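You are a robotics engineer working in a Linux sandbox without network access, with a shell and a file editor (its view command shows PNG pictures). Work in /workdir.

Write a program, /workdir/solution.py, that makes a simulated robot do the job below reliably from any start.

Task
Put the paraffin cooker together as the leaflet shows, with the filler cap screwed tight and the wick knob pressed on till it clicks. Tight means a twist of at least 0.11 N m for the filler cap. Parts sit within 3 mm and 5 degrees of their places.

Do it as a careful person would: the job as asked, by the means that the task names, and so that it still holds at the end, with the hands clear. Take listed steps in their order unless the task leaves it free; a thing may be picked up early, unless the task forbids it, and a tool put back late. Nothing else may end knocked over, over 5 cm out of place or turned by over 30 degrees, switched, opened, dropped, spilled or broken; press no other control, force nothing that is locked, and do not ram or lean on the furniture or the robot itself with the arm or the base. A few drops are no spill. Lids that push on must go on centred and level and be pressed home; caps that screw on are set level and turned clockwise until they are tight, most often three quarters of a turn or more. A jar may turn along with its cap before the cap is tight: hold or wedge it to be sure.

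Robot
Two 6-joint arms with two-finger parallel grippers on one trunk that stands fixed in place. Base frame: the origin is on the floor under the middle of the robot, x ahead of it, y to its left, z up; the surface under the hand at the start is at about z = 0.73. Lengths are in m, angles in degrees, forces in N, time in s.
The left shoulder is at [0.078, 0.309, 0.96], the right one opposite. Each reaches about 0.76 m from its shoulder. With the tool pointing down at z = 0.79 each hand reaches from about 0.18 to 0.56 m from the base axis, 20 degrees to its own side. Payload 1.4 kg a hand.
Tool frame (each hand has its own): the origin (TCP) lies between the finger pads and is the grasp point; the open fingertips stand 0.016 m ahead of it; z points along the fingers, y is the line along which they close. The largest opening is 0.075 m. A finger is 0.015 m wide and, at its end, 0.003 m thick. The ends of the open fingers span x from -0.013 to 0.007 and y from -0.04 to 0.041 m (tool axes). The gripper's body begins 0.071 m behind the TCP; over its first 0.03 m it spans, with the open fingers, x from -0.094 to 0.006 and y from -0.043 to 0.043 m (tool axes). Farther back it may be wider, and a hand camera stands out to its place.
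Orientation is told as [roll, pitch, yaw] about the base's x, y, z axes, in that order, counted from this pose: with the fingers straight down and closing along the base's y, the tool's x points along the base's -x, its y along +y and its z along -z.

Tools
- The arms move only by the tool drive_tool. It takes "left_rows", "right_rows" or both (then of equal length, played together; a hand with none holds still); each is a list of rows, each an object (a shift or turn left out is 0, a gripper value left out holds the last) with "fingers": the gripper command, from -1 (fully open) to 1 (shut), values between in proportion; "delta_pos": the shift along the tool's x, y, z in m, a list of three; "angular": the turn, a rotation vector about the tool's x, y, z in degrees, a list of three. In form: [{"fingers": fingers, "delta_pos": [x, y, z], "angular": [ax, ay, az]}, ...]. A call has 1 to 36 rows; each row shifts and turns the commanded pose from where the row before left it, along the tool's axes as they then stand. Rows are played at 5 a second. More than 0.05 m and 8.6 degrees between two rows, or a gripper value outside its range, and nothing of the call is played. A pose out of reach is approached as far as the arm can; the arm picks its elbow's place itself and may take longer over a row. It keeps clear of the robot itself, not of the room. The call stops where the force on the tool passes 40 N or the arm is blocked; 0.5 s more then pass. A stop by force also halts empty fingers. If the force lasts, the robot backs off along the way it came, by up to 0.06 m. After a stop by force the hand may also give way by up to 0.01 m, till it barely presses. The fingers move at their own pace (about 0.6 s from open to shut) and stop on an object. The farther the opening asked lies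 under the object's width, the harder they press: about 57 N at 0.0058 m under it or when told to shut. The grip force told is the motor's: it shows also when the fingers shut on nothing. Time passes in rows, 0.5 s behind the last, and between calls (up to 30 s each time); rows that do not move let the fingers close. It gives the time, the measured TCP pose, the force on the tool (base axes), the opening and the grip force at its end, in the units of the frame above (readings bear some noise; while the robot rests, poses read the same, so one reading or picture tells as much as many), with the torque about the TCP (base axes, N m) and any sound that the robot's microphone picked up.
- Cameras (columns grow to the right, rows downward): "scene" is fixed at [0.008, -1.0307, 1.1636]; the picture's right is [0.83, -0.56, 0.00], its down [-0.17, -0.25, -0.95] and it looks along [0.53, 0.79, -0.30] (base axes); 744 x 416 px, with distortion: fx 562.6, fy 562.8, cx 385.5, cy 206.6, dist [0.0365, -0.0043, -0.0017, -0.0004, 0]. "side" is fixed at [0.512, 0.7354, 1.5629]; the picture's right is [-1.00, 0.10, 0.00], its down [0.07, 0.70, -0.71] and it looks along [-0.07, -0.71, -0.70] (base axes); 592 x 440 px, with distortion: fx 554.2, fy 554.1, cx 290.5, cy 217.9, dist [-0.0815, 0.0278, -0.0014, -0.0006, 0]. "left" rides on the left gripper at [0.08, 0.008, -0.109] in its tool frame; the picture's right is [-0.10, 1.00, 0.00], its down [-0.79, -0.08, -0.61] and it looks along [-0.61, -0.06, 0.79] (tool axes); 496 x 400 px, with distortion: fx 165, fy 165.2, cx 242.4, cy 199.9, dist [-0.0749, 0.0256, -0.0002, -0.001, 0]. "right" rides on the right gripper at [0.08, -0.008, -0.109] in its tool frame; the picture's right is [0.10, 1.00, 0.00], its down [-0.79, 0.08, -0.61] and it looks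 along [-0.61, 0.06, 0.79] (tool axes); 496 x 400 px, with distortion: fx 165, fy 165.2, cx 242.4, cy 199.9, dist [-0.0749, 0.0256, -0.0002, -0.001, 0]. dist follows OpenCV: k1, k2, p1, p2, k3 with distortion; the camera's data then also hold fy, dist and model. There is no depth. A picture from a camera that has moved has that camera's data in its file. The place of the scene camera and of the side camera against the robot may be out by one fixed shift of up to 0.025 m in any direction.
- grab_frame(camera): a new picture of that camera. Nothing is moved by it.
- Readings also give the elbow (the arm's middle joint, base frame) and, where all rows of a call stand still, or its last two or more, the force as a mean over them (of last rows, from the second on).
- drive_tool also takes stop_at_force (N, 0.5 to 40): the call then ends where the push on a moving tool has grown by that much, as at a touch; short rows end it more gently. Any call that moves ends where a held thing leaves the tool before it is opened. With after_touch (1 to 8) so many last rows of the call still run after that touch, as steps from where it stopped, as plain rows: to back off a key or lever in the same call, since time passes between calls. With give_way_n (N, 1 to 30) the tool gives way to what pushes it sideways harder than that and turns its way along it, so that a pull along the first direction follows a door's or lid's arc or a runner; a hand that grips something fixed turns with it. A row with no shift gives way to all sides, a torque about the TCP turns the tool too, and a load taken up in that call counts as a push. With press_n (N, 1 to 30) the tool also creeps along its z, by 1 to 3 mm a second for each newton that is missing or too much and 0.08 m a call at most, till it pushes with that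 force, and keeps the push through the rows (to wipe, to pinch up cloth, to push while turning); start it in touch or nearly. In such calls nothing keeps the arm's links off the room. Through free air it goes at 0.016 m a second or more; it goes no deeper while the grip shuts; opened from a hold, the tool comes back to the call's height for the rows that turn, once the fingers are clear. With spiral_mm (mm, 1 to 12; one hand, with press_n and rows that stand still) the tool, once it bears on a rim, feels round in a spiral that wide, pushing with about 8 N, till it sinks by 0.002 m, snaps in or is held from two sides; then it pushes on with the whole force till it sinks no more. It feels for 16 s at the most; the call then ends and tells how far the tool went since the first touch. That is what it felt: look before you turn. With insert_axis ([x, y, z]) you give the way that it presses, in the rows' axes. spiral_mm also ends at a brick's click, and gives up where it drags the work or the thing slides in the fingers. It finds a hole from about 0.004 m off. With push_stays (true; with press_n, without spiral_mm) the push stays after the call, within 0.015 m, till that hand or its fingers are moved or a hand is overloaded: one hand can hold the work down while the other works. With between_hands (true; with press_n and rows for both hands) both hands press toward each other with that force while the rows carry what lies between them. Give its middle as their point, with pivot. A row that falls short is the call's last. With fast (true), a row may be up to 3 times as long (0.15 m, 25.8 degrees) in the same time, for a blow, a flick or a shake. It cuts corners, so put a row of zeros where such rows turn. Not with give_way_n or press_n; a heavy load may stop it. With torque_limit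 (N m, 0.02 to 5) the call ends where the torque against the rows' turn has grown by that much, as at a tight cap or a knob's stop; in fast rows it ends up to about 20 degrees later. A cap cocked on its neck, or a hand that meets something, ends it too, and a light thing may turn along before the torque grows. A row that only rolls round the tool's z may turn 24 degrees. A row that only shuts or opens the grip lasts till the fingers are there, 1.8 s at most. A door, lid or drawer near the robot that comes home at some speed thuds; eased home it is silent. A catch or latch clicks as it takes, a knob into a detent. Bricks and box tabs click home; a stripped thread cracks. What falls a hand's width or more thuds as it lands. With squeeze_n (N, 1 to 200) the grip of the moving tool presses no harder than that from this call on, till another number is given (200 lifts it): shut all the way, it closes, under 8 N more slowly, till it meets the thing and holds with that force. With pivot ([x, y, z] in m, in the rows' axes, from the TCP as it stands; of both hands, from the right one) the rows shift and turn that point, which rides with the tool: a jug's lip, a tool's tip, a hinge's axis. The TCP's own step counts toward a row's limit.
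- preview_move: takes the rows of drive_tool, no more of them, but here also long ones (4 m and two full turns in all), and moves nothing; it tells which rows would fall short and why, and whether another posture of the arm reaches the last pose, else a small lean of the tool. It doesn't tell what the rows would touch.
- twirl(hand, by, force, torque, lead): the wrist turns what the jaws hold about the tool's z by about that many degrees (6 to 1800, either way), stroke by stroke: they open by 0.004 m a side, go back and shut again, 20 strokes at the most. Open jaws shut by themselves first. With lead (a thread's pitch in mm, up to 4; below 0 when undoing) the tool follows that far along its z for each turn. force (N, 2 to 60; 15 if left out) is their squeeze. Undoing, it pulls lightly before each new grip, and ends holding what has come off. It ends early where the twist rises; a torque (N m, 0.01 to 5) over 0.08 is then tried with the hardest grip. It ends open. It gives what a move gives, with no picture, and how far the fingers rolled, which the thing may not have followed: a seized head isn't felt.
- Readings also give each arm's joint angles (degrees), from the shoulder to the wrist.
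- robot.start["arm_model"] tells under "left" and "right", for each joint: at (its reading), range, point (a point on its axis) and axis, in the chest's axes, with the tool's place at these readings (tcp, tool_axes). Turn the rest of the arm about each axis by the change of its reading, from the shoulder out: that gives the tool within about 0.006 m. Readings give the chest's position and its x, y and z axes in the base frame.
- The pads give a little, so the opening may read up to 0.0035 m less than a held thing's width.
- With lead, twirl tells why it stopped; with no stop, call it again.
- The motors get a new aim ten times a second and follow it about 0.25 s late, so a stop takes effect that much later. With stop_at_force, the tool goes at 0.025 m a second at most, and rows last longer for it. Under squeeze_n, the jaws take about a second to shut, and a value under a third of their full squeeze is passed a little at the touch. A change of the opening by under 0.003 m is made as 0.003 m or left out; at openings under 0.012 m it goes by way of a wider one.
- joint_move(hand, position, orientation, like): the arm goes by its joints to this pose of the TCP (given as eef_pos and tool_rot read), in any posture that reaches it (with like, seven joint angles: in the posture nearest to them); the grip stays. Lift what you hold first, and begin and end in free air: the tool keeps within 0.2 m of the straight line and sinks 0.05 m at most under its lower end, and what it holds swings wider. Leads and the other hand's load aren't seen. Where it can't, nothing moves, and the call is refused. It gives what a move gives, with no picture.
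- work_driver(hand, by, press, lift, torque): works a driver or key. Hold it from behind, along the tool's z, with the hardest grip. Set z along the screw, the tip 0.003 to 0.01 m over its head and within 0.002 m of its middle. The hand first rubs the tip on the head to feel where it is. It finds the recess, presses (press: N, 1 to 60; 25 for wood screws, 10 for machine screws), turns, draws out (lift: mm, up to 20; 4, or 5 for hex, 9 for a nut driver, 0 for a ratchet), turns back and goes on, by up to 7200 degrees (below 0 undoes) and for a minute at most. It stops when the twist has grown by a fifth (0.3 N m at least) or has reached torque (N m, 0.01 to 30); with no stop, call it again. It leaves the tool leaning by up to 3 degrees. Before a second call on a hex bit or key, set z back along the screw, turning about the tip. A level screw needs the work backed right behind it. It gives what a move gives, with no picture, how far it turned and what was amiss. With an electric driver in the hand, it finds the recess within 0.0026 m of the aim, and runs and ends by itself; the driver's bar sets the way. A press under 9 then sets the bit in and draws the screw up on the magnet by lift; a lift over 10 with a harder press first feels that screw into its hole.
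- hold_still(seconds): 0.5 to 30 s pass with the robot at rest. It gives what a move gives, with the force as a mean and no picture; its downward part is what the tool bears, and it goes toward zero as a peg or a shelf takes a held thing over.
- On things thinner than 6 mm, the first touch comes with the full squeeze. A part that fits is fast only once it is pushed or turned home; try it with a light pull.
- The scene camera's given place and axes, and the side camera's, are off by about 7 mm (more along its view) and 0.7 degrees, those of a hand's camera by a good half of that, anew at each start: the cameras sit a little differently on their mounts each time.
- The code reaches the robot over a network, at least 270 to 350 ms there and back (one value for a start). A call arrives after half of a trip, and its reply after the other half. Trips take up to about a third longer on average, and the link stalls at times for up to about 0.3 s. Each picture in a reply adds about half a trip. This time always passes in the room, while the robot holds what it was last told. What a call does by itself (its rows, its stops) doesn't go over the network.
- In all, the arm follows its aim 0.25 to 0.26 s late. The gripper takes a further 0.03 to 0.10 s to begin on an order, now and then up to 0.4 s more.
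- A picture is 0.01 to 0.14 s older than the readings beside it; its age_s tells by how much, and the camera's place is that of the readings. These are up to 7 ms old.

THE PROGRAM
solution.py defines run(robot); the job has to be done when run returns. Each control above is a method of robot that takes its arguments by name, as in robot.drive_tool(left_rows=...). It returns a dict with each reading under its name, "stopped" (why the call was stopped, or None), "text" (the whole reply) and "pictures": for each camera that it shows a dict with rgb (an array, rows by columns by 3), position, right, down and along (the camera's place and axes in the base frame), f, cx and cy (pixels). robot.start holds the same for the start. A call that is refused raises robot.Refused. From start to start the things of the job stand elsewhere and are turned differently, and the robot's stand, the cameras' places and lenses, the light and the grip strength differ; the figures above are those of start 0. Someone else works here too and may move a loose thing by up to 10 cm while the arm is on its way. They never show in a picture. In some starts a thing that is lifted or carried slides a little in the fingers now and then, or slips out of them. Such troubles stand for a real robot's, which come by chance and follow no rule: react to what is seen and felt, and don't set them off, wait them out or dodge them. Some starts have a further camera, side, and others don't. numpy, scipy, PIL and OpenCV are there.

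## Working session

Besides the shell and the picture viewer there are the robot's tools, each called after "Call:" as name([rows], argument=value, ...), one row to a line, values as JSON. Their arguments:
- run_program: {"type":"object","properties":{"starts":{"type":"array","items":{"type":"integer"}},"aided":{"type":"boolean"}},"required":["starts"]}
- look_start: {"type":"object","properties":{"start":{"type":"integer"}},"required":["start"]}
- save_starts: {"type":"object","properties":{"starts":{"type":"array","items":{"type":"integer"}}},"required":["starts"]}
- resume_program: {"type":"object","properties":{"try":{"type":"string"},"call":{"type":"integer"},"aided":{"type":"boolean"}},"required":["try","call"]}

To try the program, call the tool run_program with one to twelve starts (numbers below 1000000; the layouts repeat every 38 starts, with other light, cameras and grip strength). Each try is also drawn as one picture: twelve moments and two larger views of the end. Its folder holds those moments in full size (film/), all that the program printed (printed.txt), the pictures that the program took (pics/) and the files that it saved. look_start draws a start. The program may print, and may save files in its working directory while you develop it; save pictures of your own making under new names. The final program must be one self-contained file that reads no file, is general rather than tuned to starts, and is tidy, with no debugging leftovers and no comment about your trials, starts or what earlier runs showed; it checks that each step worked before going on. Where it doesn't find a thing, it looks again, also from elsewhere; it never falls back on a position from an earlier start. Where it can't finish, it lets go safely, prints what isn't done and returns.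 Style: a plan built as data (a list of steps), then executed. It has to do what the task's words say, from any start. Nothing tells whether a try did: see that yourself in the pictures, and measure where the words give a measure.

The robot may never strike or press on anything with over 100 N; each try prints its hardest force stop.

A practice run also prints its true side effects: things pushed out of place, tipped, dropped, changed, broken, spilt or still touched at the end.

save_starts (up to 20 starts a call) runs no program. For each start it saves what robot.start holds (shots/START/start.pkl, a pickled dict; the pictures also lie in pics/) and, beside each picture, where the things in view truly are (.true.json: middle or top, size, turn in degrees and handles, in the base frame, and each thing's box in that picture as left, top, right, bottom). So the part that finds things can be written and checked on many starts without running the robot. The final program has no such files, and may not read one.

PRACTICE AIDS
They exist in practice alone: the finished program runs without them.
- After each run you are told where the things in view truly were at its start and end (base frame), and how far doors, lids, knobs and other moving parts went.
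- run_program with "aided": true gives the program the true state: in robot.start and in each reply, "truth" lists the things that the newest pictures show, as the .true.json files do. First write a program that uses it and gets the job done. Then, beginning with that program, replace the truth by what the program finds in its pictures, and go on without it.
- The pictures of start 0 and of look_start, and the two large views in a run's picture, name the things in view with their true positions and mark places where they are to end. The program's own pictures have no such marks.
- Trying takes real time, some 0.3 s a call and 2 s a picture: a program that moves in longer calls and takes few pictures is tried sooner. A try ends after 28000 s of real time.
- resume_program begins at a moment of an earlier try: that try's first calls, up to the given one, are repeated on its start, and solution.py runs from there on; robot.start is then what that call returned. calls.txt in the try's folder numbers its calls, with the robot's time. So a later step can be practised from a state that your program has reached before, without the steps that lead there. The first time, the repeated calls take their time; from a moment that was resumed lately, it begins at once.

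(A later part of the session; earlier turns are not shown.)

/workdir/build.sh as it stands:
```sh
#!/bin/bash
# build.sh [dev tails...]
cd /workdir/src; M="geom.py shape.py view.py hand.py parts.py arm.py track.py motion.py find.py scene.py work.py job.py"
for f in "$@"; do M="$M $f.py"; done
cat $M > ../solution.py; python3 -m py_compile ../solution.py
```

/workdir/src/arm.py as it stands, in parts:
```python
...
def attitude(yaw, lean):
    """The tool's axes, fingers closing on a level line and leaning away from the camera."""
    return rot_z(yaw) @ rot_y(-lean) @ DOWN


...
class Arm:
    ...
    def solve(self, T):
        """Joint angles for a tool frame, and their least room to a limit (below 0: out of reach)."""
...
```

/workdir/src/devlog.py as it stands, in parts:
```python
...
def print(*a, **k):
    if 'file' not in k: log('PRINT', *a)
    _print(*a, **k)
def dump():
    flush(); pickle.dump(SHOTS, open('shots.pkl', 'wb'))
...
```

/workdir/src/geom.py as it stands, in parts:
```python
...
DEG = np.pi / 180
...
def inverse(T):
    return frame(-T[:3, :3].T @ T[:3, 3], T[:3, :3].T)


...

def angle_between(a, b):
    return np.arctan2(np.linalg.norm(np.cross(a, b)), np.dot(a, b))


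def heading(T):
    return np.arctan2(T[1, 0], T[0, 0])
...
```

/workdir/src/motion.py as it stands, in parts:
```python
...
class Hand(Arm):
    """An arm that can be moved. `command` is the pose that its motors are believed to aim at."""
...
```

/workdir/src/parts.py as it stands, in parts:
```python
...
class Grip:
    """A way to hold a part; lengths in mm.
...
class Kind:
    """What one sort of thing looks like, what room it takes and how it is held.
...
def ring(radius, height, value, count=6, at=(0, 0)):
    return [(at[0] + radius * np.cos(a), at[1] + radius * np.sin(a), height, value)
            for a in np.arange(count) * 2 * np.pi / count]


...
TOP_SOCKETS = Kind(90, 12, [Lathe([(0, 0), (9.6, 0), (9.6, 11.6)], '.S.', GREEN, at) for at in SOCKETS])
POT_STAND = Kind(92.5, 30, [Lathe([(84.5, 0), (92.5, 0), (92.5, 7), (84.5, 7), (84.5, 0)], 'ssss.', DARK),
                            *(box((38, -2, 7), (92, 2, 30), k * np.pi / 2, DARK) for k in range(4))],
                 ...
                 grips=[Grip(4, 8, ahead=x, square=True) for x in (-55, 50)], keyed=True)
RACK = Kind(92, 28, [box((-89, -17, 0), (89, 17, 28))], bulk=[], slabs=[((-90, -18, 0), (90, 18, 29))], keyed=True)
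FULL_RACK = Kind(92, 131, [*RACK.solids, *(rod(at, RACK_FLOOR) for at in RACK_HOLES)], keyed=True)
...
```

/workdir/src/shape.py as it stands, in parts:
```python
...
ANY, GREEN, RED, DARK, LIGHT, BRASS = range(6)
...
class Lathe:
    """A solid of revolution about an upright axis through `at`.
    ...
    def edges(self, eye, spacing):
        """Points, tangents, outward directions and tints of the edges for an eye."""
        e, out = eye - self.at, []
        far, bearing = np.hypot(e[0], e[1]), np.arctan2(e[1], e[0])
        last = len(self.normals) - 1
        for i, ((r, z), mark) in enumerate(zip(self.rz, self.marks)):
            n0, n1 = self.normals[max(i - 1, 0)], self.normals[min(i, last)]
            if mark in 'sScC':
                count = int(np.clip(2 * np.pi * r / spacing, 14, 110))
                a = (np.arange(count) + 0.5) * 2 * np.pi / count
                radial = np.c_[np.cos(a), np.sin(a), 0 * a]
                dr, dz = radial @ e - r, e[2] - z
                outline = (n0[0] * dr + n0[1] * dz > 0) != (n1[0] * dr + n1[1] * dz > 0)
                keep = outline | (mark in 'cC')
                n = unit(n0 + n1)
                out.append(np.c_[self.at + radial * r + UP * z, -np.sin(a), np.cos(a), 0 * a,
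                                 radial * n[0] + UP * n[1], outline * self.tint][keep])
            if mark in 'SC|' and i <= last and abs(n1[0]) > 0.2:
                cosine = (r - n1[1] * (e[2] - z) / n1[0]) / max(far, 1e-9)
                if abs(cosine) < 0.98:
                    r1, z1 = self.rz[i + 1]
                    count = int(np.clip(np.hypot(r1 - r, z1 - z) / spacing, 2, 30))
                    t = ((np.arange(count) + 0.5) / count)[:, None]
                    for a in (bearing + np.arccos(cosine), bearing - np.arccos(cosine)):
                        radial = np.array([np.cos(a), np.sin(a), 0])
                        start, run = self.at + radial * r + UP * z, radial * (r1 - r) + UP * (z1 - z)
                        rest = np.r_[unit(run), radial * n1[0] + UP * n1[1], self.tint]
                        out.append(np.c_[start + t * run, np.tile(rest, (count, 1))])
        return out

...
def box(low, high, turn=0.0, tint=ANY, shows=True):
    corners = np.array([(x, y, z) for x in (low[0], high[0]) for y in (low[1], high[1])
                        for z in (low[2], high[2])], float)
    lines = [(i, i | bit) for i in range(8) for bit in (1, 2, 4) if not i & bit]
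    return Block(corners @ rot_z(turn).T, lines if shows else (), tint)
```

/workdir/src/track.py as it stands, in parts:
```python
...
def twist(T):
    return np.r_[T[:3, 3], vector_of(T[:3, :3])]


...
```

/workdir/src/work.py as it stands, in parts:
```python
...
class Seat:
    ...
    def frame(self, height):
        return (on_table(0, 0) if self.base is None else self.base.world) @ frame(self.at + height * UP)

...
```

```bash
cd /workdir && cat src/work.py src/job.py
```

```text
# --------------------------------------------------------------------------- handling parts

LEANS = np.array([0, 10, 20, 28, 35, 42, 48, 54, 62, 70]) * DEG
YAWS = np.arange(24) * 15 * DEG
HOVER = 0.012
# Where a part is tried round its seat: mm along and across the camera's line of sight.
PROBES = [(0, 0), (0, 0), (-1.5, 0), (1.5, 0), (0, -1.5), (0, 1.5), (-3, 0), (3, 0)]


class Seat:
    """A place for a part on the thing `base`, or on the table; in mm.

    The part's foot clears everything at `over`, meets the seat's rim at `mouth` and ends at `floor`.
    """

    def __init__(self, base, at, over=0, mouth=0, floor=0):
        self.base, self.at = base, np.array([*at, 0]) * MM
        self.over, self.mouth, self.floor = over * MM, mouth * MM, floor * MM
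        self.rise = self.over + HOVER - self.floor

    def frame(self, height):
        return (on_table(0, 0) if self.base is None else self.base.world) @ frame(self.at + height * UP)

    def height(self, part):
        return apply(inverse(self.frame(0)), part.place)[2]


class Way:
    """Which hand takes a part, and how."""

    def __init__(self, cost, hand, grip, lean, yaw):
        self.cost, self.hand, self.grip, self.lean, self.yaw = cost, hand, grip, lean, yaw

    def tool(self, part):
        return self.grip.tool(part.place, self.yaw + (heading(part.world) if part.kind.keyed else 0), self.lean)


def fingertips_on(point, yaw, lean, roll=0.0):
    """The tool's frame that sets the shut fingers' lowest edge on a point."""
    R = attitude(yaw, lean) @ rot_z(roll)
    corners = np.array([(x, y, 16) for x in (FINGER[0, 1], FINGER_FRONT) for y in (-3, 3)]) * MM @ R.T
    return frame(point - corners[corners[:, 2] < corners[:, 2].min() + MM].mean(0), R)


class Handling(Scene):
    """Taking parts and setting them down."""

    # ----- choosing

    def ways(self, part, seat, start=None):
        """The ways of taking a part, from `start` if that is given, to a seat; the easiest first."""
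        kind, found = part.kind, []
        for hand in self.hands:
            room = self.room(hand, part, parked=True)
            for grip in kind.grips:
                yaws, load = YAWS[::6] if grip.square else YAWS, hand_balls(grip.opening)
                for lean in LEANS:
                    def strains(T, rise):
                        turn = heading(T) if kind.keyed else 0
                        return np.array([hand.strain(room, rising(grip.tool(T[:3, 3], turn + yaw, lean), rise), load)
                                         for yaw in yaws])

                    total = strains(part.world if start is None else start, self.headroom(part, grip))
                    if np.isfinite(total).any():
                        setting = strains(seat.frame(seat.floor), seat.rise)
                        total += np.resize(setting.reshape(-1, len(yaws) // 4 if kind.keyed else 1).min(0), len(yaws))
                        found.append(Way(total.min() + 1.5 * (lean - 0.15) ** 2, hand, grip, lean,
                                         yaws[total.argmin()]))
        return sorted((way for way in found if np.isfinite(way.cost)), key=lambda way: way.cost)

    @staticmethod
    def headroom(part, grip):
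        """How far the hand rises for its fingers to be over a part."""
        return part.kind.height - grip.tip + HOVER

    def free_seats(self, part, near):
        """Where a part can stand for a while, the nearest to a point first."""
        if part.kind is LEG:
            seats = [Seat(self.rack, at, 31, 28, RACK_FLOOR) for at in RACK_HOLES]
            seats += [Seat(self.tank, at, *IN_SOCKET) for at in SOCKETS]
            seats = [seat for seat in seats if not self.is_taken(seat, part)]
        else:
            room, seats = Room(self.placed(part)), []
            for x, y in np.mgrid[WORKTOP[0]:WORKTOP[1]:0.03, WORKTOP[2]:WORKTOP[3]:0.03].reshape(2, -1).T:
                if (self.table @ (x, y, 1)).max() < 0 and self.has_room(room, part, on_table(x, y), 0.025):
                    seats.append(Seat(None, (x / MM, y / MM)))
        return sorted(seats, key=lambda seat: np.linalg.norm(seat.frame(0)[:2, 3] - near[:2]))

    def is_taken(self, seat, but=None):
        return any(leg is not but and leg.parent is seat.base and np.linalg.norm((leg.pose[:3, 3] - seat.at)[:2]) < 0.01
                   for leg in self.legs)

    @staticmethod
    def has_room(room, part, T, gap):
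        """Whether a part standing at T keeps this far from everything else."""
        outline = np.array(ring(part.kind.radius, 0.012, gap, 16) + ring(0.6 * part.kind.radius, 0.012, gap))
        return room.clearance(np.c_[apply(T, outline[:, :3]), outline[:, 3]], table=False) > 0

    # ----- taking

    def take(self, part, way):
        hand, grip = way.hand, way.grip
        self.park(self.other(hand))
        hand.jaws(grip.opening)
        self.go(hand, shifted(way.tool(part), self.headroom(part, grip) * UP))
        self.look(hand, part)
        hand.glide(shifted(way.tool(part), self.headroom(part, grip) * UP))
        if not hand.lower(way.tool(part)):
            raise Trouble(f'the fingers met something on the way down to the {part.name}')
        self.look(hand, part)
        hand.glide(way.tool(part))
        hand.jaws(0.0)
        if not grip.holds(hand.opening):
            hand.jaws(grip.opening)
            self.tracker.loosen(part, NUDGED)
            raise Trouble(f'the fingers missed the {part.name}')
        lift = HOVER + (0 if part.parent is None else 0.025)
        self.tracker.reparent(part, hand)
        hand.held, hand.grip = part, grip
        self.centre_in_hand(hand, spread_of(0.4, 0.3, 0.7, 0.7))
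        hand.glide(shifted(hand.tool, lift * UP), step=0.005)

    def centre_in_hand(self, hand, spread):
        """The held part may have shifted, but the fingers keep it in their middle."""
        part = hand.held
        back = inverse(part.pose)
        pinch, across = apply(back, PINCH), back[:3, 1]
        self.tracker.loosen(part, spread, pinch)
        self.tracker.loosen_along(part, across * 0.002)
        axis = pinch[2] * UP
        row = np.zeros(len(self.tracker.cov))
        row[part.slots] = np.r_[across, np.cross(axis, across)]
        self.tracker.constrain(row, -apply(part.pose, axis)[1] - hand.grip.offset[1], 0.0005)

    # ----- setting down

    def aim_at(self, hand, seat):
        """A function that gives the tool's frame for each height of the held part over a seat."""
        def aim(turn):
            return lambda height: turned(seat.frame(height), turn) @ inverse(hand.held.pose)

        room, load = self.room(hand, parked=True), hand_balls(hand.grip.release)
        aims = [aim(turn) for turn in (YAWS[::6] if hand.held.kind.keyed and seat.base else YAWS)]
        strains = [hand.strain(room, rising(aim(seat.floor), seat.rise), load, 0) for aim in aims]
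        if not np.isfinite(min(strains)):
            raise Trouble(f'the {hand.name} hand cannot bring the {hand.held.name} there')
        return aims[np.argmin(strains)]

    def set_down(self, hand, seat):
        part = hand.held
        watched = [thing for thing in (seat.base, part) if thing is not None]
        self.park(self.other(hand))
        self.go(hand, self.aim_at(hand, seat)(seat.over + HOVER))
        self.tracker.loosen(part, spread_of(0.3, 0.3, 0.4, 0.2))
        self.look(hand, *watched)
        if part.kind is TOP and seat.base:
            self.find_sockets(hand, seat)
        aim = self.aim_at(hand, seat)
        if span(hand.tool, aim(seat.over + HOVER))[1] > 10 * DEG:
            self.go(hand, aim(seat.over + HOVER))
        hand.glide(aim(seat.over + HOVER))
        hand.heard = ''
        for off in PROBES if seat.base else PROBES[:2]:
            hand.lower(aim(seat.mouth + 0.005))
            self.look(hand, *watched)
            by = rot_z(tool_yaw(hand.tool)) @ np.r_[off, 0] * MM
            hand.slide(hand.reading_for(shifted(aim(seat.mouth + 0.003), by)), 0.002)
            hand.touch_down(shifted(aim(seat.floor - 0.005), by))
            if seat.height(part) < seat.floor + 0.0035:
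                return self.let_go(hand, seat)
            if seat.base is not None:
                self.caught_on_rim(hand, seat)
            hand.glide(shifted(hand.tool, max(seat.mouth + 0.006 - seat.height(part), 0.004) * UP), step=0.004)
        hand.glide(aim(seat.over + HOVER), step=0.005)
        raise Trouble(f'the {part.name} does not go into its place')

    def caught_on_rim(self, hand, seat):
        """A part that bears on its seat's rim tells its height, which the camera cannot tell from its distance."""
        part, gap = hand.held, seat.mouth - seat.height(hand.held)
        self.centre_in_hand(hand, spread_of(0.5, 0.5, 1, 0.5))
        self.tracker.loosen_along(part, unit(apply(inverse(part.pose), hand.eye[:3, 3])) * 0.003)
        if abs(gap) < 0.005:
            self.tracker.constrain((self.tracker.sensitivity(part) - self.tracker.sensitivity(seat.base))[2], gap, 0.0005)
        self.tracker.loosen(seat.base, spread_of(0.5, 0, 0, 0.3))

    def let_go(self, hand, seat):
        part, grip = hand.held, hand.grip
        if seat.base is not None:
            self.tracker.loosen(seat.base, spread_of(0.7, 0, 0, 0.5))
        hand.slide(hand.reading)
        hand.jaws(grip.release)
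        hand.held = None
        if seat.base is None:
            self.tracker.put(part, None, on_table(*part.place[:2], heading(part.world)), ON_TABLE)
        else:
            turn = heading(inverse(seat.base.world) @ part.world)
            self.tracker.put(part, seat.base, frame(seat.at + seat.floor * UP, rot_z(turn)), spread_of(0.5, 0.7, 0.5, 1))
        hand.glide(shifted(hand.tool, (self.headroom(part, grip) + 0.003) * UP), step=0.006)

    def find_sockets(self, hand, seat):
        """The other hand looks under the held top to see how its sockets stand."""
        part, other = hand.held, self.other(hand)
        other.jaws(WIDEST)
        for _ in range(3):
            room, views = self.room(other), []
            for far, bearing, aside, lean in itertools.product((0.21, 0.25, 0.3), YAWS, (-0.6, 0, 0.6), (62, 72)):
                R = attitude(bearing + aside, lean * DEG)
                T = frame(part.place - far * rot_z(bearing)[:, 0] + 0.002 * UP - R @ other.eye[:3, 3], R)
                views.append((other.strain(room, [T], other.load, 8) + 8 * far + 0.5 * abs(aside), T))
            cost, T = min(views, key=lambda view: view[0])
            if not np.isfinite(cost):
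                raise Trouble('there is no place from which to look under the top')
            self.go(other, T)
            shot = self.look(other, self.tank, part)
            if self.find_heading(part, TOP_SOCKETS, [shot], 90) > 0.2:
                part.kind = TOP_SOCKETS
                good = self.follow(shot, part).good
                part.kind = TOP
                if good:
                    return self.park(other)
        raise Trouble("the top's sockets are not to be seen")

    # ----- going by stages

    def bring_nearer(self, part, seat):
        """Moves a part to where it can be taken to its seat from."""
        middle = (part.place + seat.frame(0)[:3, 3]) / 2
        for stage in self.free_seats(part, middle * [0.8, 1, 1])[:12]:
            first = self.ways(part, stage)
            if not first:
                continue
            if self.ways(part, seat, stage.frame(stage.floor)):
                self.take(part, first[0])
                return self.set_down(first[0].hand, stage)
        if part.kind not in (KNOB, CAP):
            raise Trouble(f'the {part.name} is out of reach')
        self.drag(part, seat)

    def drag(self, part, seat):
        """Draws a squat part over the table with the fingertips."""
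        things, load = Room(self.placed(part)), hand_balls(0)
        rooms = {hand: self.room(hand, part, parked=True) for hand in self.hands}
        options = list(itertools.product(self.hands, YAWS, LEANS[3:], np.array([-90, 0, 90]) * DEG))

        def strain(option, foot):
            hand, *angles = option
            return hand.strain(rooms[hand], rising(fingertips_on(foot + part.kind.height * UP, *angles), 0.02), load, 3)

        options = sorted((option for option in options if np.isfinite(strain(option, part.place))),
                         key=lambda option: strain(option, part.place))
        found = []
        for far, bearing in itertools.product((0.04, 0.06, 0.08, 0.11), YAWS[::2]):
            path = part.place + np.linspace(0, far, 5)[1:, None] * rot_z(bearing)[:, 0]
            if all(self.has_room(things, part, frame(foot), 0.008) for foot in path):
                option = next((o for o in options if all(np.isfinite(strain(o, foot)) for foot in path)), None)
                ways = option and self.ways(part, seat, frame(path[-1]))
                if ways:
                    found.append((ways[0].cost + strain(option, part.place) + 30 * far, option, path[-1]))
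        if not found:
            raise Trouble(f'the {part.name} is out of reach')
        _, (hand, *angles), end = min(found, key=lambda entry: entry[0])
        self.park(self.other(hand))
        self.go(hand, fingertips_on(part.place + (part.kind.height + 0.02) * UP, *angles))
        self.look(hand, part)
        hand.jaws(0.0)
        top = part.place + part.kind.height * UP
        hand.glide(fingertips_on(top + 0.005 * UP, *angles))
        hand.touch_down(fingertips_on(top - 0.005 * UP, *angles), 5)
        hand.slide(shifted(hand.command, -0.002 * UP))
        hand.slide(shifted(hand.command, (end - part.place) * [1, 1, 0]), 0.004)
        self.tracker.put(part, None, on_table(*end[:2]), 2 * ON_TABLE)
        hand.glide(shifted(hand.tool, 0.02 * UP), step=0.004)
        hand.jaws(WIDEST)
        self.look(hand, part)


# --------------------------------------------------------------------------- the job

class Step:
    """What to do with which part. `heights` are a seat's over, mouth and floor on the tank, in mm."""

    def __init__(self, action, name, kind=None, places=(), heights=()):
        self.action, self.name, self.kind, self.places, self.heights = action, name, kind, places, heights


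MIDDLE = [(0, 0)]
PLAN = [
    Step('put in', 'filler strainer', STRAINER, [NECK], (79, 78.4, 56)),
    Step('put in', 'wick knob', KNOB, [SPINDLE], (86, 86, 72)),
    Step('click', 'wick knob'),
    Step('put in', 'filler cap', CAP, [NECK], (89, 88, 74.5)),
    Step('screw', 'filler cap'),
    Step('put in', 'wick carrier', CARRIER, MIDDLE, (83, 74, 50)),
    Step('put in', 'inner flame tube', INNER_TUBE, MIDDLE, (90, 88, 72)),
    Step('put in', 'outer flame tube', OUTER_TUBE, MIDDLE, (158, 74, 66)),
    Step('put in', 'burner jacket', JACKET, MIDDLE, (158, 75, 66)),
    Step('put in', 'flame spreader', SPREADER, MIDDLE, (161, 157, 147)),
    *(Step('put in', f'leg {number}', LEG, SOCKETS, IN_SOCKET) for number in (1, 2, 3, 4)),
    Step('put in', 'cooker top', TOP, MIDDLE, (177, 175, 163)),
    Step('put in', 'pot stand', POT_STAND, MIDDLE, (194, 192, 178)),
]
ATTEMPTS = 6
TIGHT, MOST_TURN = 0.22, 1100 * DEG
SOCKET_GRIP, CAP_GRIP = Grip(19, 59, gap=7), Grip(34, 81.5, gap=6)


class Job(Handling):
    def __init__(self, robot):
        super().__init__(robot, [Thing(step.name, step.kind) for step in PLAN if step.kind])
        self.setbacks = collections.Counter()
        self.clicked = False

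    def carry_out(self, step):
        part = next(part for part in self.parts if part.name == step.name)
        action = {'put in': self.put_in, 'click': self.click, 'screw': self.screw}[step.action]
        for attempt in range(1, ATTEMPTS + 1):
            try:
                self.find_lost()
                return action(part, step)
            except Trouble as trouble:
                if attempt == ATTEMPTS:
                    raise
                print(f'{step.action} {step.name}: {trouble}; trying again')
                if not isinstance(trouble, Moved):
                    self.free_hands()

    def free_hands(self):
        """Sets down what is held and takes the fingers off what they touch."""
        for hand in self.hands:
            if hand.held is None:
                self.back_off(hand)
        for hand in self.hands:
            for seat in self.free_seats(hand.held, hand.held.place)[:30] if hand.held else ():
                try:
                    self.set_down(hand, seat)
                except Trouble:
                    pass
                if hand.held is None:
                    break

    def back_off(self, hand):
        room = self.room(hand)
        if room.clearance(hand.balls(hand.joints, hand.load)) < 0.008:
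            hand.slide(hand.reading)
            hand.jaws(min(hand.opening + 0.012, WIDEST))
            hand.glide(shifted(hand.tool, 0.03 * UP), step=0.006)

    # ----- the actions

    def put_in(self, part, step):
        seats = [Seat(self.tank, at, *step.heights) for at in step.places]
        seat = max((seat for seat in seats if not self.is_taken(seat, part)),
                   key=lambda seat: np.linalg.norm(seat.frame(0)[:3, 3] - self.hands[0].base))
        if not isinstance(part.parent, Hand):
            ways = self.ways(part, seat)
            if not ways:
                self.bring_nearer(part, seat)
                ways = self.ways(part, seat)
            if not ways:
                raise Trouble(f'no hand can bring the {part.name} to its place')
            way = min(ways, key=lambda way: way.cost + 1.5 * self.setbacks[part, way.hand, way.lean])
            self.setbacks[part, way.hand, way.lean] += 1
            self.take(part, way)
        hand = part.parent
        self.set_down(hand, seat)
        self.clicked |= part.kind is KNOB and 'snap' in hand.heard
        self.look(hand, self.tank)

    def click(self, knob, _):
        """Presses the knob down with shut fingers till it is heard to click."""
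        if self.clicked:
            return

        def pose(height, angles):
            return fingertips_on(knob.place + (knob.kind.height + height) * UP, *angles)

        options = []
        for hand in self.hands:
            room = self.room(hand, knob, parked=True)
            options += [(hand.strain(room, rising(pose(0, angles), 0.02), hand_balls(0)) + 2 * angles[1] ** 2
                         + 0.5 * (self.room(hand).clearance(hand.balls(hand.joints, hand.load)) > 0.03), hand, angles)
                        for angles in itertools.product(YAWS, LEANS)]
        cost, hand, angles = min(options, key=lambda option: option[0])
        if not np.isfinite(cost):
            raise Trouble('no hand reaches the knob')
        self.park(self.other(hand))
        self.go(hand, pose(0.015, angles))
        self.look(hand, self.tank)
        hand.jaws(0.0)
        hand.heard = ''
        hand.glide(pose(0.005, angles))
        hand.touch_down(pose(-0.006, angles), 8)
        while 'snap' not in hand.heard and hand.lag[2] < 0.018 and hand.command[2, 3] > pose(-0.025, angles)[2, 3]:
            if not hand.slide(shifted(hand.command, -0.003 * UP), 0.002):
                break
        self.clicked = 'snap' in hand.heard
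        hand.glide(shifted(hand.tool, 0.015 * UP), step=0.005)
        self.tracker.loosen(self.tank, spread_of(0.7, 0, 0, 0.5))
        if not self.clicked:
            raise Trouble('the knob did not click')

    def on_tank(self, grip, at, yaw, lean):
        return grip.tool(apply(self.tank.world, np.r_[at, 0] * MM), yaw, lean)

    def screw_plan(self, cap):
        """A hand, socket, heading and lean that hold the tank, and the other hand's lean and stroke."""
        yaws, best = np.arange(-180, 180, 10) * DEG, (np.inf,)
        for holder in self.hands:
            turner, room = self.other(holder), self.room(holder, parked=True)
            holds = []
            for at in sorted(SOCKETS, key=lambda at: np.linalg.norm(np.subtract(at, NECK)))[2:]:
                for lean in LEANS[4::2]:
                    holds.append(min((holder.strain(room, rising(self.on_tank(SOCKET_GRIP, at, yaw, lean), 0.03),
                                                    hand_balls(SOCKET_GRIP.opening), 3), at, yaw, lean) for yaw in YAWS))
            for strain, *hold in (hold for hold in holds if np.isfinite(hold[0])):
                room = self.room(turner, cap)
                room.other = holder.balls(holder.posture(self.on_tank(SOCKET_GRIP, *hold))[0], hand_balls(0.019))
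                for lean in LEANS[:6]:
                    free = [np.isfinite(turner.strain(room, rising(self.on_tank(CAP_GRIP, NECK, yaw, lean), 0.025),
                                                      hand_balls(CAP_GRIP.opening), 3)) for yaw in yaws]
                    runs = [list(run) for good, run in itertools.groupby(range(len(yaws)), free.__getitem__) if good]
                    stroke = yaws[max(runs, key=len, default=[0])]
                    if len(stroke) > 3:
                        cost = 0.3 * strain + 20 / min(len(stroke) - 1, 14) + lean
                        cut = max(len(stroke) - 13, 0) // 2
                        best = min(best, (cost, holder, hold, lean, stroke[cut:len(stroke) - cut][::-1]),
                                   key=lambda plan: plan[0])
        if not np.isfinite(best[0]):
            raise Trouble('the hands cannot hold the tank and turn the cap at once')
        return best[1:]

    def screw(self, cap, _):
        """One hand holds the tank by a socket while the other turns the cap, stroke by stroke."""
        holder, hold, lean, stroke = self.screw_plan(cap)
        turner, first, length = self.other(holder), stroke[0], stroke[0] - stroke[-1]

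        def pose(turn):
            return self.on_tank(CAP_GRIP, NECK, first - turn, lean)

        def progress():
            return length / 2 + wrap(first - length / 2 - tool_yaw(turner.tool))

        self.park(turner)
        self.close_round(holder, SOCKET_GRIP, lambda: self.on_tank(SOCKET_GRIP, *hold))
        self.tracker.loosen(self.tank, spread_of(1, 0, 0, 1))
        self.close_round(turner, CAP_GRIP, lambda: pose(0))
        for strokes_left in range(int(MOST_TURN / length), -1, -1):
            tight = self.twist_cap(turner, pose, progress, length)
            turner.slide(turner.reading)
            turner.jaws(CAP_GRIP.opening)
            self.tracker.loosen(self.tank, spread_of(0.7, 0, 0, 0.5))
            if tight or not strokes_left:
                break
            turner.play([turner.reading_for(pose(turn)) for turn in np.linspace(progress(), 0, int(length / DEG / 7) + 1)])
            turner.rest()
            self.look(turner, self.tank)
            turner.glide(pose(0))
            turner.jaws(0.0)
        turner.glide(shifted(turner.tool, 0.025 * UP), step=0.006)
        holder.slide(holder.reading)
        holder.jaws(SOCKET_GRIP.opening)
        holder.glide(shifted(holder.tool, 0.03 * UP), step=0.006)
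        self.tracker.loosen(self.tank, spread_of(1.5, 0, 0, 1))
        if not tight:
            raise Trouble('the cap does not get tight')
        cap.pose = frame(np.r_[NECK, 69.5] * MM)
        self.look(turner, self.tank)

    def close_round(self, hand, grip, pose):
        """Grips something on the tank."""
        hand.jaws(grip.opening)
        self.go(hand, shifted(pose(), 0.025 * UP))
        self.look(hand, self.tank)
        hand.glide(shifted(pose(), 0.025 * UP))
        if not hand.lower(pose()):
            raise Trouble(f'the {hand.name} fingers met something on the tank')
        hand.jaws(0.0)
        if not grip.holds(hand.opening):
            raise Trouble(f'the {hand.name} fingers missed their hold on the tank')

    @staticmethod
    def twist_cap(hand, pose, progress, length):
        """Turns the gripped cap through one stroke; tells whether it got tight.

        Where the twist ends the turn early, the hand goes on in small steps and reads the twist after each.
        """
        def turn_to(turns, **options):
            return hand.play([hand.reading_for(shifted(pose(turn), -(0.0015 + 0.0005 * turn) * UP)) for turn in turns],
                             **options)

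        turn = 0
        while turn < length - 5 * DEG:
            if turn_to([*np.arange(turn + 5 * DEG, length, 5 * DEG), length], torque_limit=0.7 * TIGHT):
                break
            turn = progress()
            for _ in range(6):
                turn = min(turn + 4 * DEG, length)
                turn_to([turn] * 2)
                if hand.moment[2] > TIGHT:
                    return True
        return hand.moment[2] > TIGHT


def run(robot):
    job, left = Job(robot), list(PLAN)
    try:
        job.take_stock()
        while left:
            job.carry_out(left[0])
            left.pop(0)
    except (Trouble, robot.Refused) as trouble:
        print(f'Stopped: {trouble}. Not done: ' + ', '.join(f'{step.action} {step.name}' for step in left))
    try:
        job.free_hands()
        for hand in job.hands:
            job.park(hand)
    except (Trouble, robot.Refused) as trouble:
        print(f'The hands could not be taken clear: {trouble}.')
```

```bash
cd /workdir && cat rebuild.py fake.py show.py sec.sh plan.py; ls runs runs/010_* | head -80
```

```text
"""Rebuilds a Job from a logged shot."""
import pickle,time,sys
exec(''.join(open(f'/workdir/src/{f}.py').read() for f in 'geom shape view hand parts arm track motion find scene work job'.split()))
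np.set_printoptions(precision=2,suppress=True,linewidth=200)
_d=open('/workdir/dev.py').read();exec(_d[_d.index('def virtual'):_d.index('def truth')])
class Fake:
    Refused=Exception
    def __init__(s,start): s.start=pickle.load(open(f'/workdir/shots/{start}/start.pkl','rb'))
def data(e):
    T=e['told'];return dict(rgb=cv2.imdecode(e['png'],1),f=e['focal'][0],fy=e['focal'][1],cx=e['centre'][0],cy=e['centre'][1],dist=e['dist'],position=T[:3,3],right=T[:3,0],down=T[:3,1],along=T[:3,2])
def shots_of(run): return {e['n']:e for e in pickle.load(open(f'/workdir/runs/{run}/shots.pkl','rb'))}
def rebuild(S,n,held=None,parked=True,spread=(.6,.1,.05,.5)):
    job=Job(Fake(0));e=S[n];H={h.name:h for h in job.hands};job.tracker.cov*=.01
    for x in S.values():
        if x['n']<=n:
            h=H[x['hand']];h.errors=x['errors'].copy();h.mount=inverse(x['reading'])@x['told'];h.opening=x['opening'];h.reading=h.command=h.seen_at=x['reading']
    hand=H[e['hand']];o=job.other(hand)
    if parked: o.reading=o.command=o.chain(o.rest_joints)[0]
    T={t.name:t for t in job.tracker.things}
    for name,W in e['things'].items(): job.tracker.put(T[name],None,W,spread_of(*spread))
    job.table=ConvexHull([W[:2,3] for k,W in next(x for x in S.values() if len(x['things'])>12)['things'].items() if 'leaflet' not in k and 'pack' not in k]).equations
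    if held:
        p=T[held];job.tracker.reparent(p,hand);hand.held=p;hand.grip=p.kind.grips[0]
    return job,hand,T
def shot_of(job,e):
    h={h.name:h for h in job.hands}[e['hand']];h.opening=e['opening'];return Shot(h,data(e))
def overlay(job,shot,thing,W,N=420):
    cam=shot.camera;E=job.tracker.points_in_view(shot,thing,inverse(cam)@thing.world,cam)
    return virtual(shot.picture,cam,apply(thing.world,thing.kind.middle),W,N,[(apply(thing.world,E[:,:3]),(0,255,255))],.8)
"""Offline planning over the layouts."""
import pickle,time
exec(''.join(open(f'/workdir/src/{f}.py').read() for f in 'geom shape view hand parts arm track motion find scene work job'.split()))
np.set_printoptions(precision=2,suppress=True,linewidth=200)
LAY=pickle.load(open('/workdir/v/layouts.pkl','rb'))
class Fake:
    Refused=Exception
    def __init__(s,start): s.start=pickle.load(open(f'/workdir/shots/{start}/start.pkl','rb'))
def setup(start,shift=(0,0)):
    job=Job(Fake(start));T=LAY[start];legs=sorted({tuple(t['centre']) for t in T if t['name']=='cooker leg'});P={p.name:p for p in job.parts}
    sp=spread_of(.6,.1,.05,.5)
    for t in T:
        th=job.tank if t['name']=='cooker tank' else P.get(t['name'])
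        if th: job.tracker.put(th,None,on_table(*t['centre'][:2],(t['yaw']+90)*DEG),sp)
    rx,ry=np.mean(legs,0)[0],legs[0][1]
    job.tracker.put(job.rack,None,on_table(rx,ry),sp)
    for leg,at in zip(job.legs,RACK_HOLES): job.tracker.put(leg,job.rack,frame(np.r_[at,6]*MM),sp)
    for o,at in zip(job.others,[(rx-.004,ry+.115),(rx+.222,job.tank.place[1]),(rx+.24,ry+.385)]): job.tracker.put(o,None,on_table(*at),sp)
    job.table=ConvexHull([t.place[:2] for t in (job.tank,*job.parts)]).equations
    for h,d in zip(job.hands,shift): h.errors[6]=d;h.command=h.reading=h.chain(h.rest_joints)[0]
    return job,P
if __name__=='__main__':
    import sys
    for s in map(int,sys.argv[1:]):
        job,P=setup(s);t=time.time();o=[]
        for step in PLAN:
            part=P[step.name]
            if step.action=='screw':
                try: h,hold,lean,st=job.screw_plan(part);o.append(f'[{h.name[0]}{hold[2]/DEG:.0f} {lean/DEG:.0f}:{len(st)*10-10}]')
                except Trouble: o.append('[--]')
            if step.action!='put in': continue
            seats=[Seat(job.tank,at,*step.heights) for at in step.places]
            seat=max((x for x in seats if not job.is_taken(x,part)),key=lambda x:np.linalg.norm(x.frame(0)[:3,3]-job.hands[0].base))
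            W=job.ways(part,seat)
            o.append(f'{W[0].hand.name[0]}{W[0].lean/DEG:.0f}/{W[0].cost:.1f}' if W else '--')
            job.tracker.put(part,job.tank,frame(seat.at+seat.floor*UP),spread_of(1,1,1,1))
        print(f'{s:2d}',' '.join(f'{x:7s}' for x in o),round(time.time()-t),flush=True)
"""show.py run thing width n1 n2 ... : zoomed overlays of logged shots ('-' as thing: whole picture)"""
import sys,pickle,glob
exec(''.join(open(f'/workdir/src/{f}.py').read() for f in 'geom shape view hand parts arm track motion'.split()))
np.set_printoptions(precision=1,suppress=True,linewidth=200)
_d=open('/workdir/dev.py').read();exec(_d[_d.index('def virtual'):_d.index('def truth')])
KN={'tank':TANK,'leg rack':RACK,'filler strainer':STRAINER,'wick knob':KNOB,'filler cap':CAP,'wick carrier':CARRIER,'inner flame tube':INNER_TUBE,'outer flame tube':OUTER_TUBE,'burner jacket':JACKET,'flame spreader':SPREADER,'cooker top':TOP,'pot stand':POT_STAND,**{f'leg {i}':LEG for i in range(1,5)}}
def load(run):
    S={e['n']:e for e in pickle.load(open(f'/workdir/runs/{run}/shots.pkl','rb'))}
    for e in S.values():
        if 'png' in e: e['rgb']=cv2.imdecode(e['png'],1)
    return S
def picture(e):
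    T=e['told'];return Picture(dict(rgb=e['rgb'],f=e['focal'][0],fy=e['focal'][1],cx=e['centre'][0],cy=e['centre'][1],dist=e['dist'],position=T[:3,3],right=T[:3,0],down=T[:3,1],along=T[:3,2]))
def pts(e,sp=.004):
    out=[]
    for n,W in e['things'].items():
        if n not in KN: continue
        E=edge_points(KN[n].solids,(inverse(W)@e['cam'])[:3,3],sp);P=apply(W,E[:,:3]);k=np.ones(len(P),bool)
        for m,V in e['things'].items():
            if m!=n and m in KN and len(P): k&=~hidden(KN[m].solids,apply(inverse(V),apply(W,E[:,:3]+4e-4*E[:,6:9])),(inverse(V)@e['cam'])[:3,3])
        out.append((P[k&(apply(inverse(e['cam']),P)[:,2]>.02)],(0,255,255)))
    return out
def zoom(e,name,W,N=420,dots=True):
    p=picture(e)
    if name=='-':
        im=cv2.resize(e['rgb'][...,::-1],None,fx=1.5,fy=1.5,interpolation=cv2.INTER_CUBIC)
        for P,c in pts(e,.008) if dots else ():
            for a in (p.project(apply(inverse(e['cam']),P))+.5)*1.5-.5:
                if np.abs(a).max()<1e4: cv2.circle(im,tuple((a*16).astype(int).tolist()),10,c,-1,cv2.LINE_AA,4)
        im=im[::-1,::-1].copy()
    else:
        n=[k for k in e['things'] if name in k]
        at=apply(e['things'][n[0]],KN[n[0]].middle) if n else np.array([t['centre'] for t in e['truth'] if name in t['name']][0])
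        im=virtual(p,e['cam'],at,W,N,pts(e) if dots else (),.8)
    cv2.putText(im,f"{e['n']} {e['hand']}",(3,14),0,.5,(255,255,0),1);return im
if __name__=='__main__':
    ims=[]
    for spec in sys.argv[2:]:
        run,name,W,ns=spec.split(':');S=load(run)
        for n in ns.split(','): ims.append(zoom(S[int(n.rstrip('n'))],name,float(W)/1000,dots=not n.endswith('n')))
    grid(ims,int(sys.argv[1]))
#!/bin/bash
# sec.sh run from to [width] : log lines with call numbers in a range, compressed
awk -v a=$2 -v b=$3 '{n=substr($1,2)+0} n>=a && n<=b' runs/$1/out.txt | sed 's/the force on the tool changed by as much as was asked.*/FORCE/; s/; the commanded pose is now the measured one//; s/  */ /g; s/\[ /[/g' | cut -c1-${4:-170}
import sys
src=open('fake.py').read();exec(src[:src.index("if __name__")])
def draw(job,label):
    im=np.full((420,560,3),255,np.uint8);f=lambda p:(int((.62-p[1])*420),int((.98-p[0])*420+10))
    for t in job.tracker.known():
        for row in t.kind.bulk:
            c=apply(t.world,row[:3])
            if row[6]<0: cv2.polylines(im,[np.array([f(apply(t.world,row[:3]+row[3:6]*[a,b,0])) for a,b in ((1,1),(1,-1),(-1,-1),(-1,1))])],True,(150,150,150))
            else: cv2.circle(im,f(c),int((row[3]+row[6])*420),{KNOB:(0,0,0),CAP:(0,0,255),TANK:(0,150,0),TOP:(0,200,0)}.get(t.kind,(200,100,0)),-1 if t.kind in (KNOB,CAP) else 1)
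    cv2.line(im,f((.163,.48)),f((.163,-.48)),(0,0,0))
    for h in job.hands: cv2.circle(im,f(h.base),int(.69*420),(200,200,255));cv2.circle(im,f(h.base),4,(0,0,0))
    cv2.putText(im,label,(5,20),0,.7,(0,0,0),2);return im
if __name__=='__main__':
    ims=[draw(setup(int(s))[0],s) for s in sys.argv[1:]];ims+=[ims[0]*0]*(-len(ims)%3)
    cv2.imwrite('v/a.png',np.vstack([np.hstack(ims[i:i+3]) for i in range(0,len(ims),3)]))
runs:
003_start0
004_start2
004_start36
004_start4
005_start0
006_start2
006_start32
007_start2
007_start36
007_start37
007_start6
007_start7
007_start8
008_start6
009_start2
009_start6
009_start8
010_start2
010_start36
010_start37
010_start6
010_start7
010_start8

runs/010_start2:
calls.txt
film
film.png
out.txt
pics
printed.txt
shots.pkl
solution.py

runs/010_start36:
calls.txt
film
film.png
out.txt
pics
printed.txt
shots.pkl
solution.py

runs/010_start37:
calls.txt
film
film.png
out.txt
pics
printed.txt
shots.pkl
solution.py

runs/010_start6:
calls.txt
film
film.png
out.txt
pics
printed.txt
shots.pkl
solution.py

runs/010_start7:
calls.txt
film
film.png
out.txt
pics
printed.txt
shots.pkl
solution.py

runs/010_start8:
calls.txt
film
film.png
out.txt
```

View /workdir/runs/010_start7/film.png

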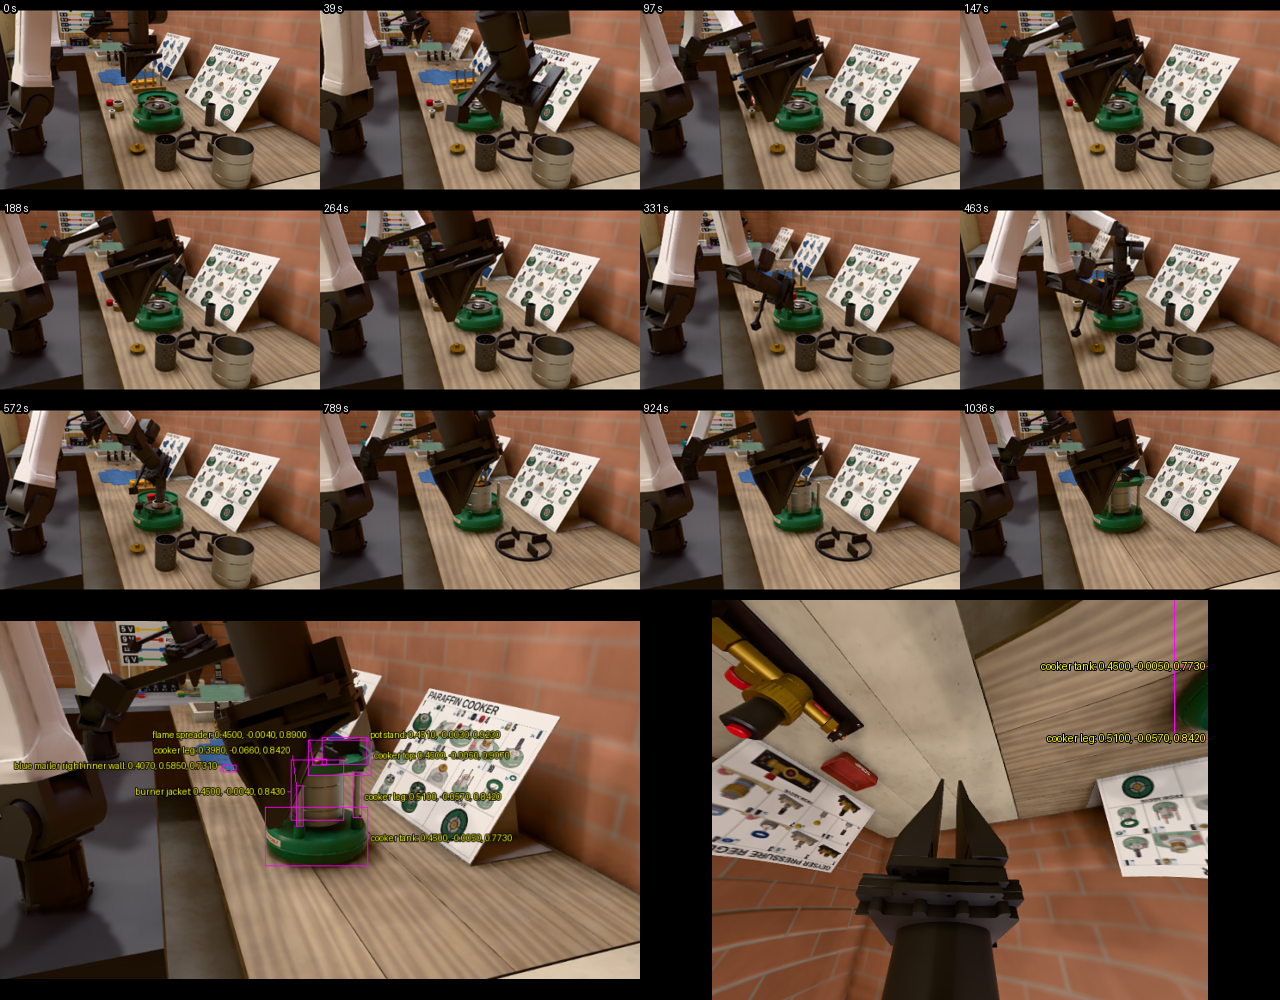

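```bash
cd /workdir && cat runs/010_start*/printed.txt | cut -c1-200; grep -n "SAYS" runs/010_start37/out.txt | cut -c1-330 | head -12
```

```text
put in inner flame tube: the inner flame tube does not go into its place; trying again
put in cooker top: the right hand finds no clear way; trying again
put in cooker top: the right hand finds no clear way; trying again
put in cooker top: the right hand finds no clear way; trying again
put in pot stand: the pot stand is not where it was; trying again
put in pot stand: the pot stand is not where it was; trying again
put in filler strainer: the wick carrier is not where it was; trying again
put in wick knob: the fingers met something on the way down to the wick knob; trying again
put in wick knob: the fingers met something on the way down to the wick knob; trying again
put in wick knob: the fingers met something on the way down to the wick knob; trying again
put in wick knob: the fingers met something on the way down to the wick knob; trying again
put in wick knob: the fingers met something on the way down to the wick knob; trying again
Stopped: the fingers met something on the way down to the wick knob. Not done: put in wick knob, click wick knob, put in filler cap, screw filler cap, put in wick carrier, put in inner flame tube, put
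put in cooker top: the right hand finds no clear way; trying again
put in pot stand: the pot stand is not where it was; trying again
put in wick knob: the wick knob is not where it was; trying again
put in filler cap: the filler cap is not where it was; trying again
put in cooker top: the cooker top slipped out of the fingers; trying again
put in inner flame tube: the inner flame tube does not go into its place; trying again
put in cooker top: the cooker top is not where it was; trying again
put in cooker top: the cooker top is not where it was; trying again
put in cooker top: the cooker top is not to be found; trying again
put in cooker top: the cooker top is not to be found; trying again
put in cooker top: the cooker top is not to be found; trying again
Stopped: the cooker top is not to be found. Not done: put in cooker top, put in pot stand
19:[60]    SAYS stopped in row 16 (right hand): the force on the tool changed by as much as was asked; the commanded pose now lies on the row's line, as far along as the tool got
27:[69]    SAYS right hand out of reach, approached as far as the arm can: row 3 (row 3: the arm would meet the robot's body; short by 0.009 m and 0.0 degrees)
28:[70]    SAYS right hand out of reach, approached as far as the arm can: row 1 (row 1: the arm would meet the robot's body; short by 0.003 m and 0.0 degrees)
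33:[79]    SAYS right hand out of reach, approached as far as the arm can: row 3 (row 3: the arm would meet the robot's body; short by 0.009 m and 0.0 degrees)
34:[80]    SAYS right hand out of reach, approached as far as the arm can: row 1 (row 1: the arm would meet the robot's body; short by 0.004 m and 0.0 degrees)
39:[89]    SAYS right hand out of reach, approached as far as the arm can: row 3 (row 3: the arm would meet the robot's body; short by 0.009 m and 0.0 degrees)
40:[90]    SAYS right hand out of reach, approached as far as the arm can: row 1 (row 1: the arm would meet the robot's body; short by 0.008 m and 0.0 degrees)
45:[99]    SAYS right hand out of reach, approached as far as the arm can: row 3 (row 3: the arm would meet the robot's body; short by 0.007 m and 0.0 degrees)
46:[100]    SAYS right hand out of reach, approached as far as the arm can: row 1 (row 1: the arm would meet the robot's body; short by 0.007 m and 0.0 degrees)
51:[108]    SAYS right hand out of reach, approached as far as the arm can: row 3 (row 3: the arm would meet the robot's body; short by 0.009 m and 0.0 degrees)
52:[109]    SAYS right hand out of reach, approached as far as the arm can: row 1 (row 1: the arm would meet the robot's body; short by 0.008 m and 0.0 degrees)
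57:[117]    SAYS right hand out of reach, approached as far as the arm can: row 3 (row 3: the arm would meet the robot's body; short by 0.009 m and 0.0 degrees)
```

```bash
cd /workdir && python3 - <<'EOF'
import re
def sub(f,a,b,n=1):
    s=open(f'src/{f}.py').read(); assert s.count(a)>=1,(f,a); open(f'src/{f}.py','w').write(s.replace(a,b) if n==0 else s.replace(a,b,n))
sub('shape',"self.normals[max(i - 1, 0)], self.normals[min(i, last)]","self.normals[i - 1], self.normals[min(i, last)]")
s=open('src/parts.py').read()
a=s.index('POT_STAND = ');b=s.index('RACK = Kind')
s=s[:a]+'''POT_STAND = Kind(92.5, 30.5, [Lathe([(85, 0), (92.5, 0), (92.5, 8.5), (85, 8.5), (85, 0)], 'ssss.', DARK),
                              *(box((33, -3, 2), (87, 3, 30.5), k * np.pi / 2, DARK) for k in range(4))],
                 ring(88.5, 4, DARK, 12), bulk=[(0, 0, 85, 92.5, 0, 8.5)],
                 slabs=[((33, -3, 0), (87, 3, 30.5)), ((-87, -3, 0), (-33, 3, 30.5)),
                        ((-3, 33, 0), (3, 87, 30.5)), ((-3, -87, 0), (3, -33, 30.5))],
                 grips=[Grip(6, 8, ahead=x, square=True) for x in (-50, 45)], keyed=True)
'''+s[b:]
open('src/parts.py','w').write(s)
sub('geom','''def angle_between(a, b):
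    return np.arctan2(np.linalg.norm(np.cross(a, b)), np.dot(a, b))


''','')
EOF
grep -n "angle_between" src/*.py | head -3
cat > src/x3.py <<'EOF'

import pickle
def run(robot):
    hands = [Hand(robot, 'left'), Hand(robot, 'right')]
    rng = np.random.default_rng(1); out = []
    for k in range(260):
        hand = hands[k % 2]
        yaw, lean = rng.uniform(-180, 180) * DEG, rng.choice([0, 10, 20, 28, 35, 42, 48]) * DEG
        y, z = rng.uniform(-0.5, 0.5), rng.choice([0.745, 0.745, 0.78, 0.85, 0.92])
        xs = np.arange(0.30, 0.12, -0.006)
        poses = [frame((x, y, z), attitude(yaw, lean)) for x in xs]
        ok = [hand.solve(T)[1] > 0 for T in poses]
        tries = 0
        while sum(ok) < 20 or not ok[0]:
            yaw, lean = rng.uniform(-180, 180) * DEG, rng.choice([0, 10, 20, 28, 35, 42, 48]) * DEG
            y = rng.uniform(-0.5, 0.5)
            poses = [frame((x, y, z), attitude(yaw, lean)) for x in xs]
            ok = [hand.solve(T)[1] > 0 for T in poses]
        q0, q1 = hand.joints, hand.solve(poses[0])[0]
        lead = [hand.chain(q0 + t * (q1 - q0))[0] for t in (0.25, 0.5, 0.75)]
        chain = [hand.command, *lead, *poses]
        rows = [{'delta_pos': s[:3].tolist(), 'angular': (s[3:] / DEG).tolist()} for s in (twist(inverse(a) @ b) for a, b in zip(chain, chain[1:]))]
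        try:
            text = robot.preview_move(**{hand.name + '_rows': rows})['text']
        except robot.Refused as e:
            text = 'REFUSED ' + str(e)
        out.append((hand.name, yaw, lean, y, z, xs, ok, text))
    pickle.dump(out, open('prev.pkl', 'wb'))
    print(out[0][-1][:600])
EOF
./build.sh x3 && echo built
```

```text
built
```

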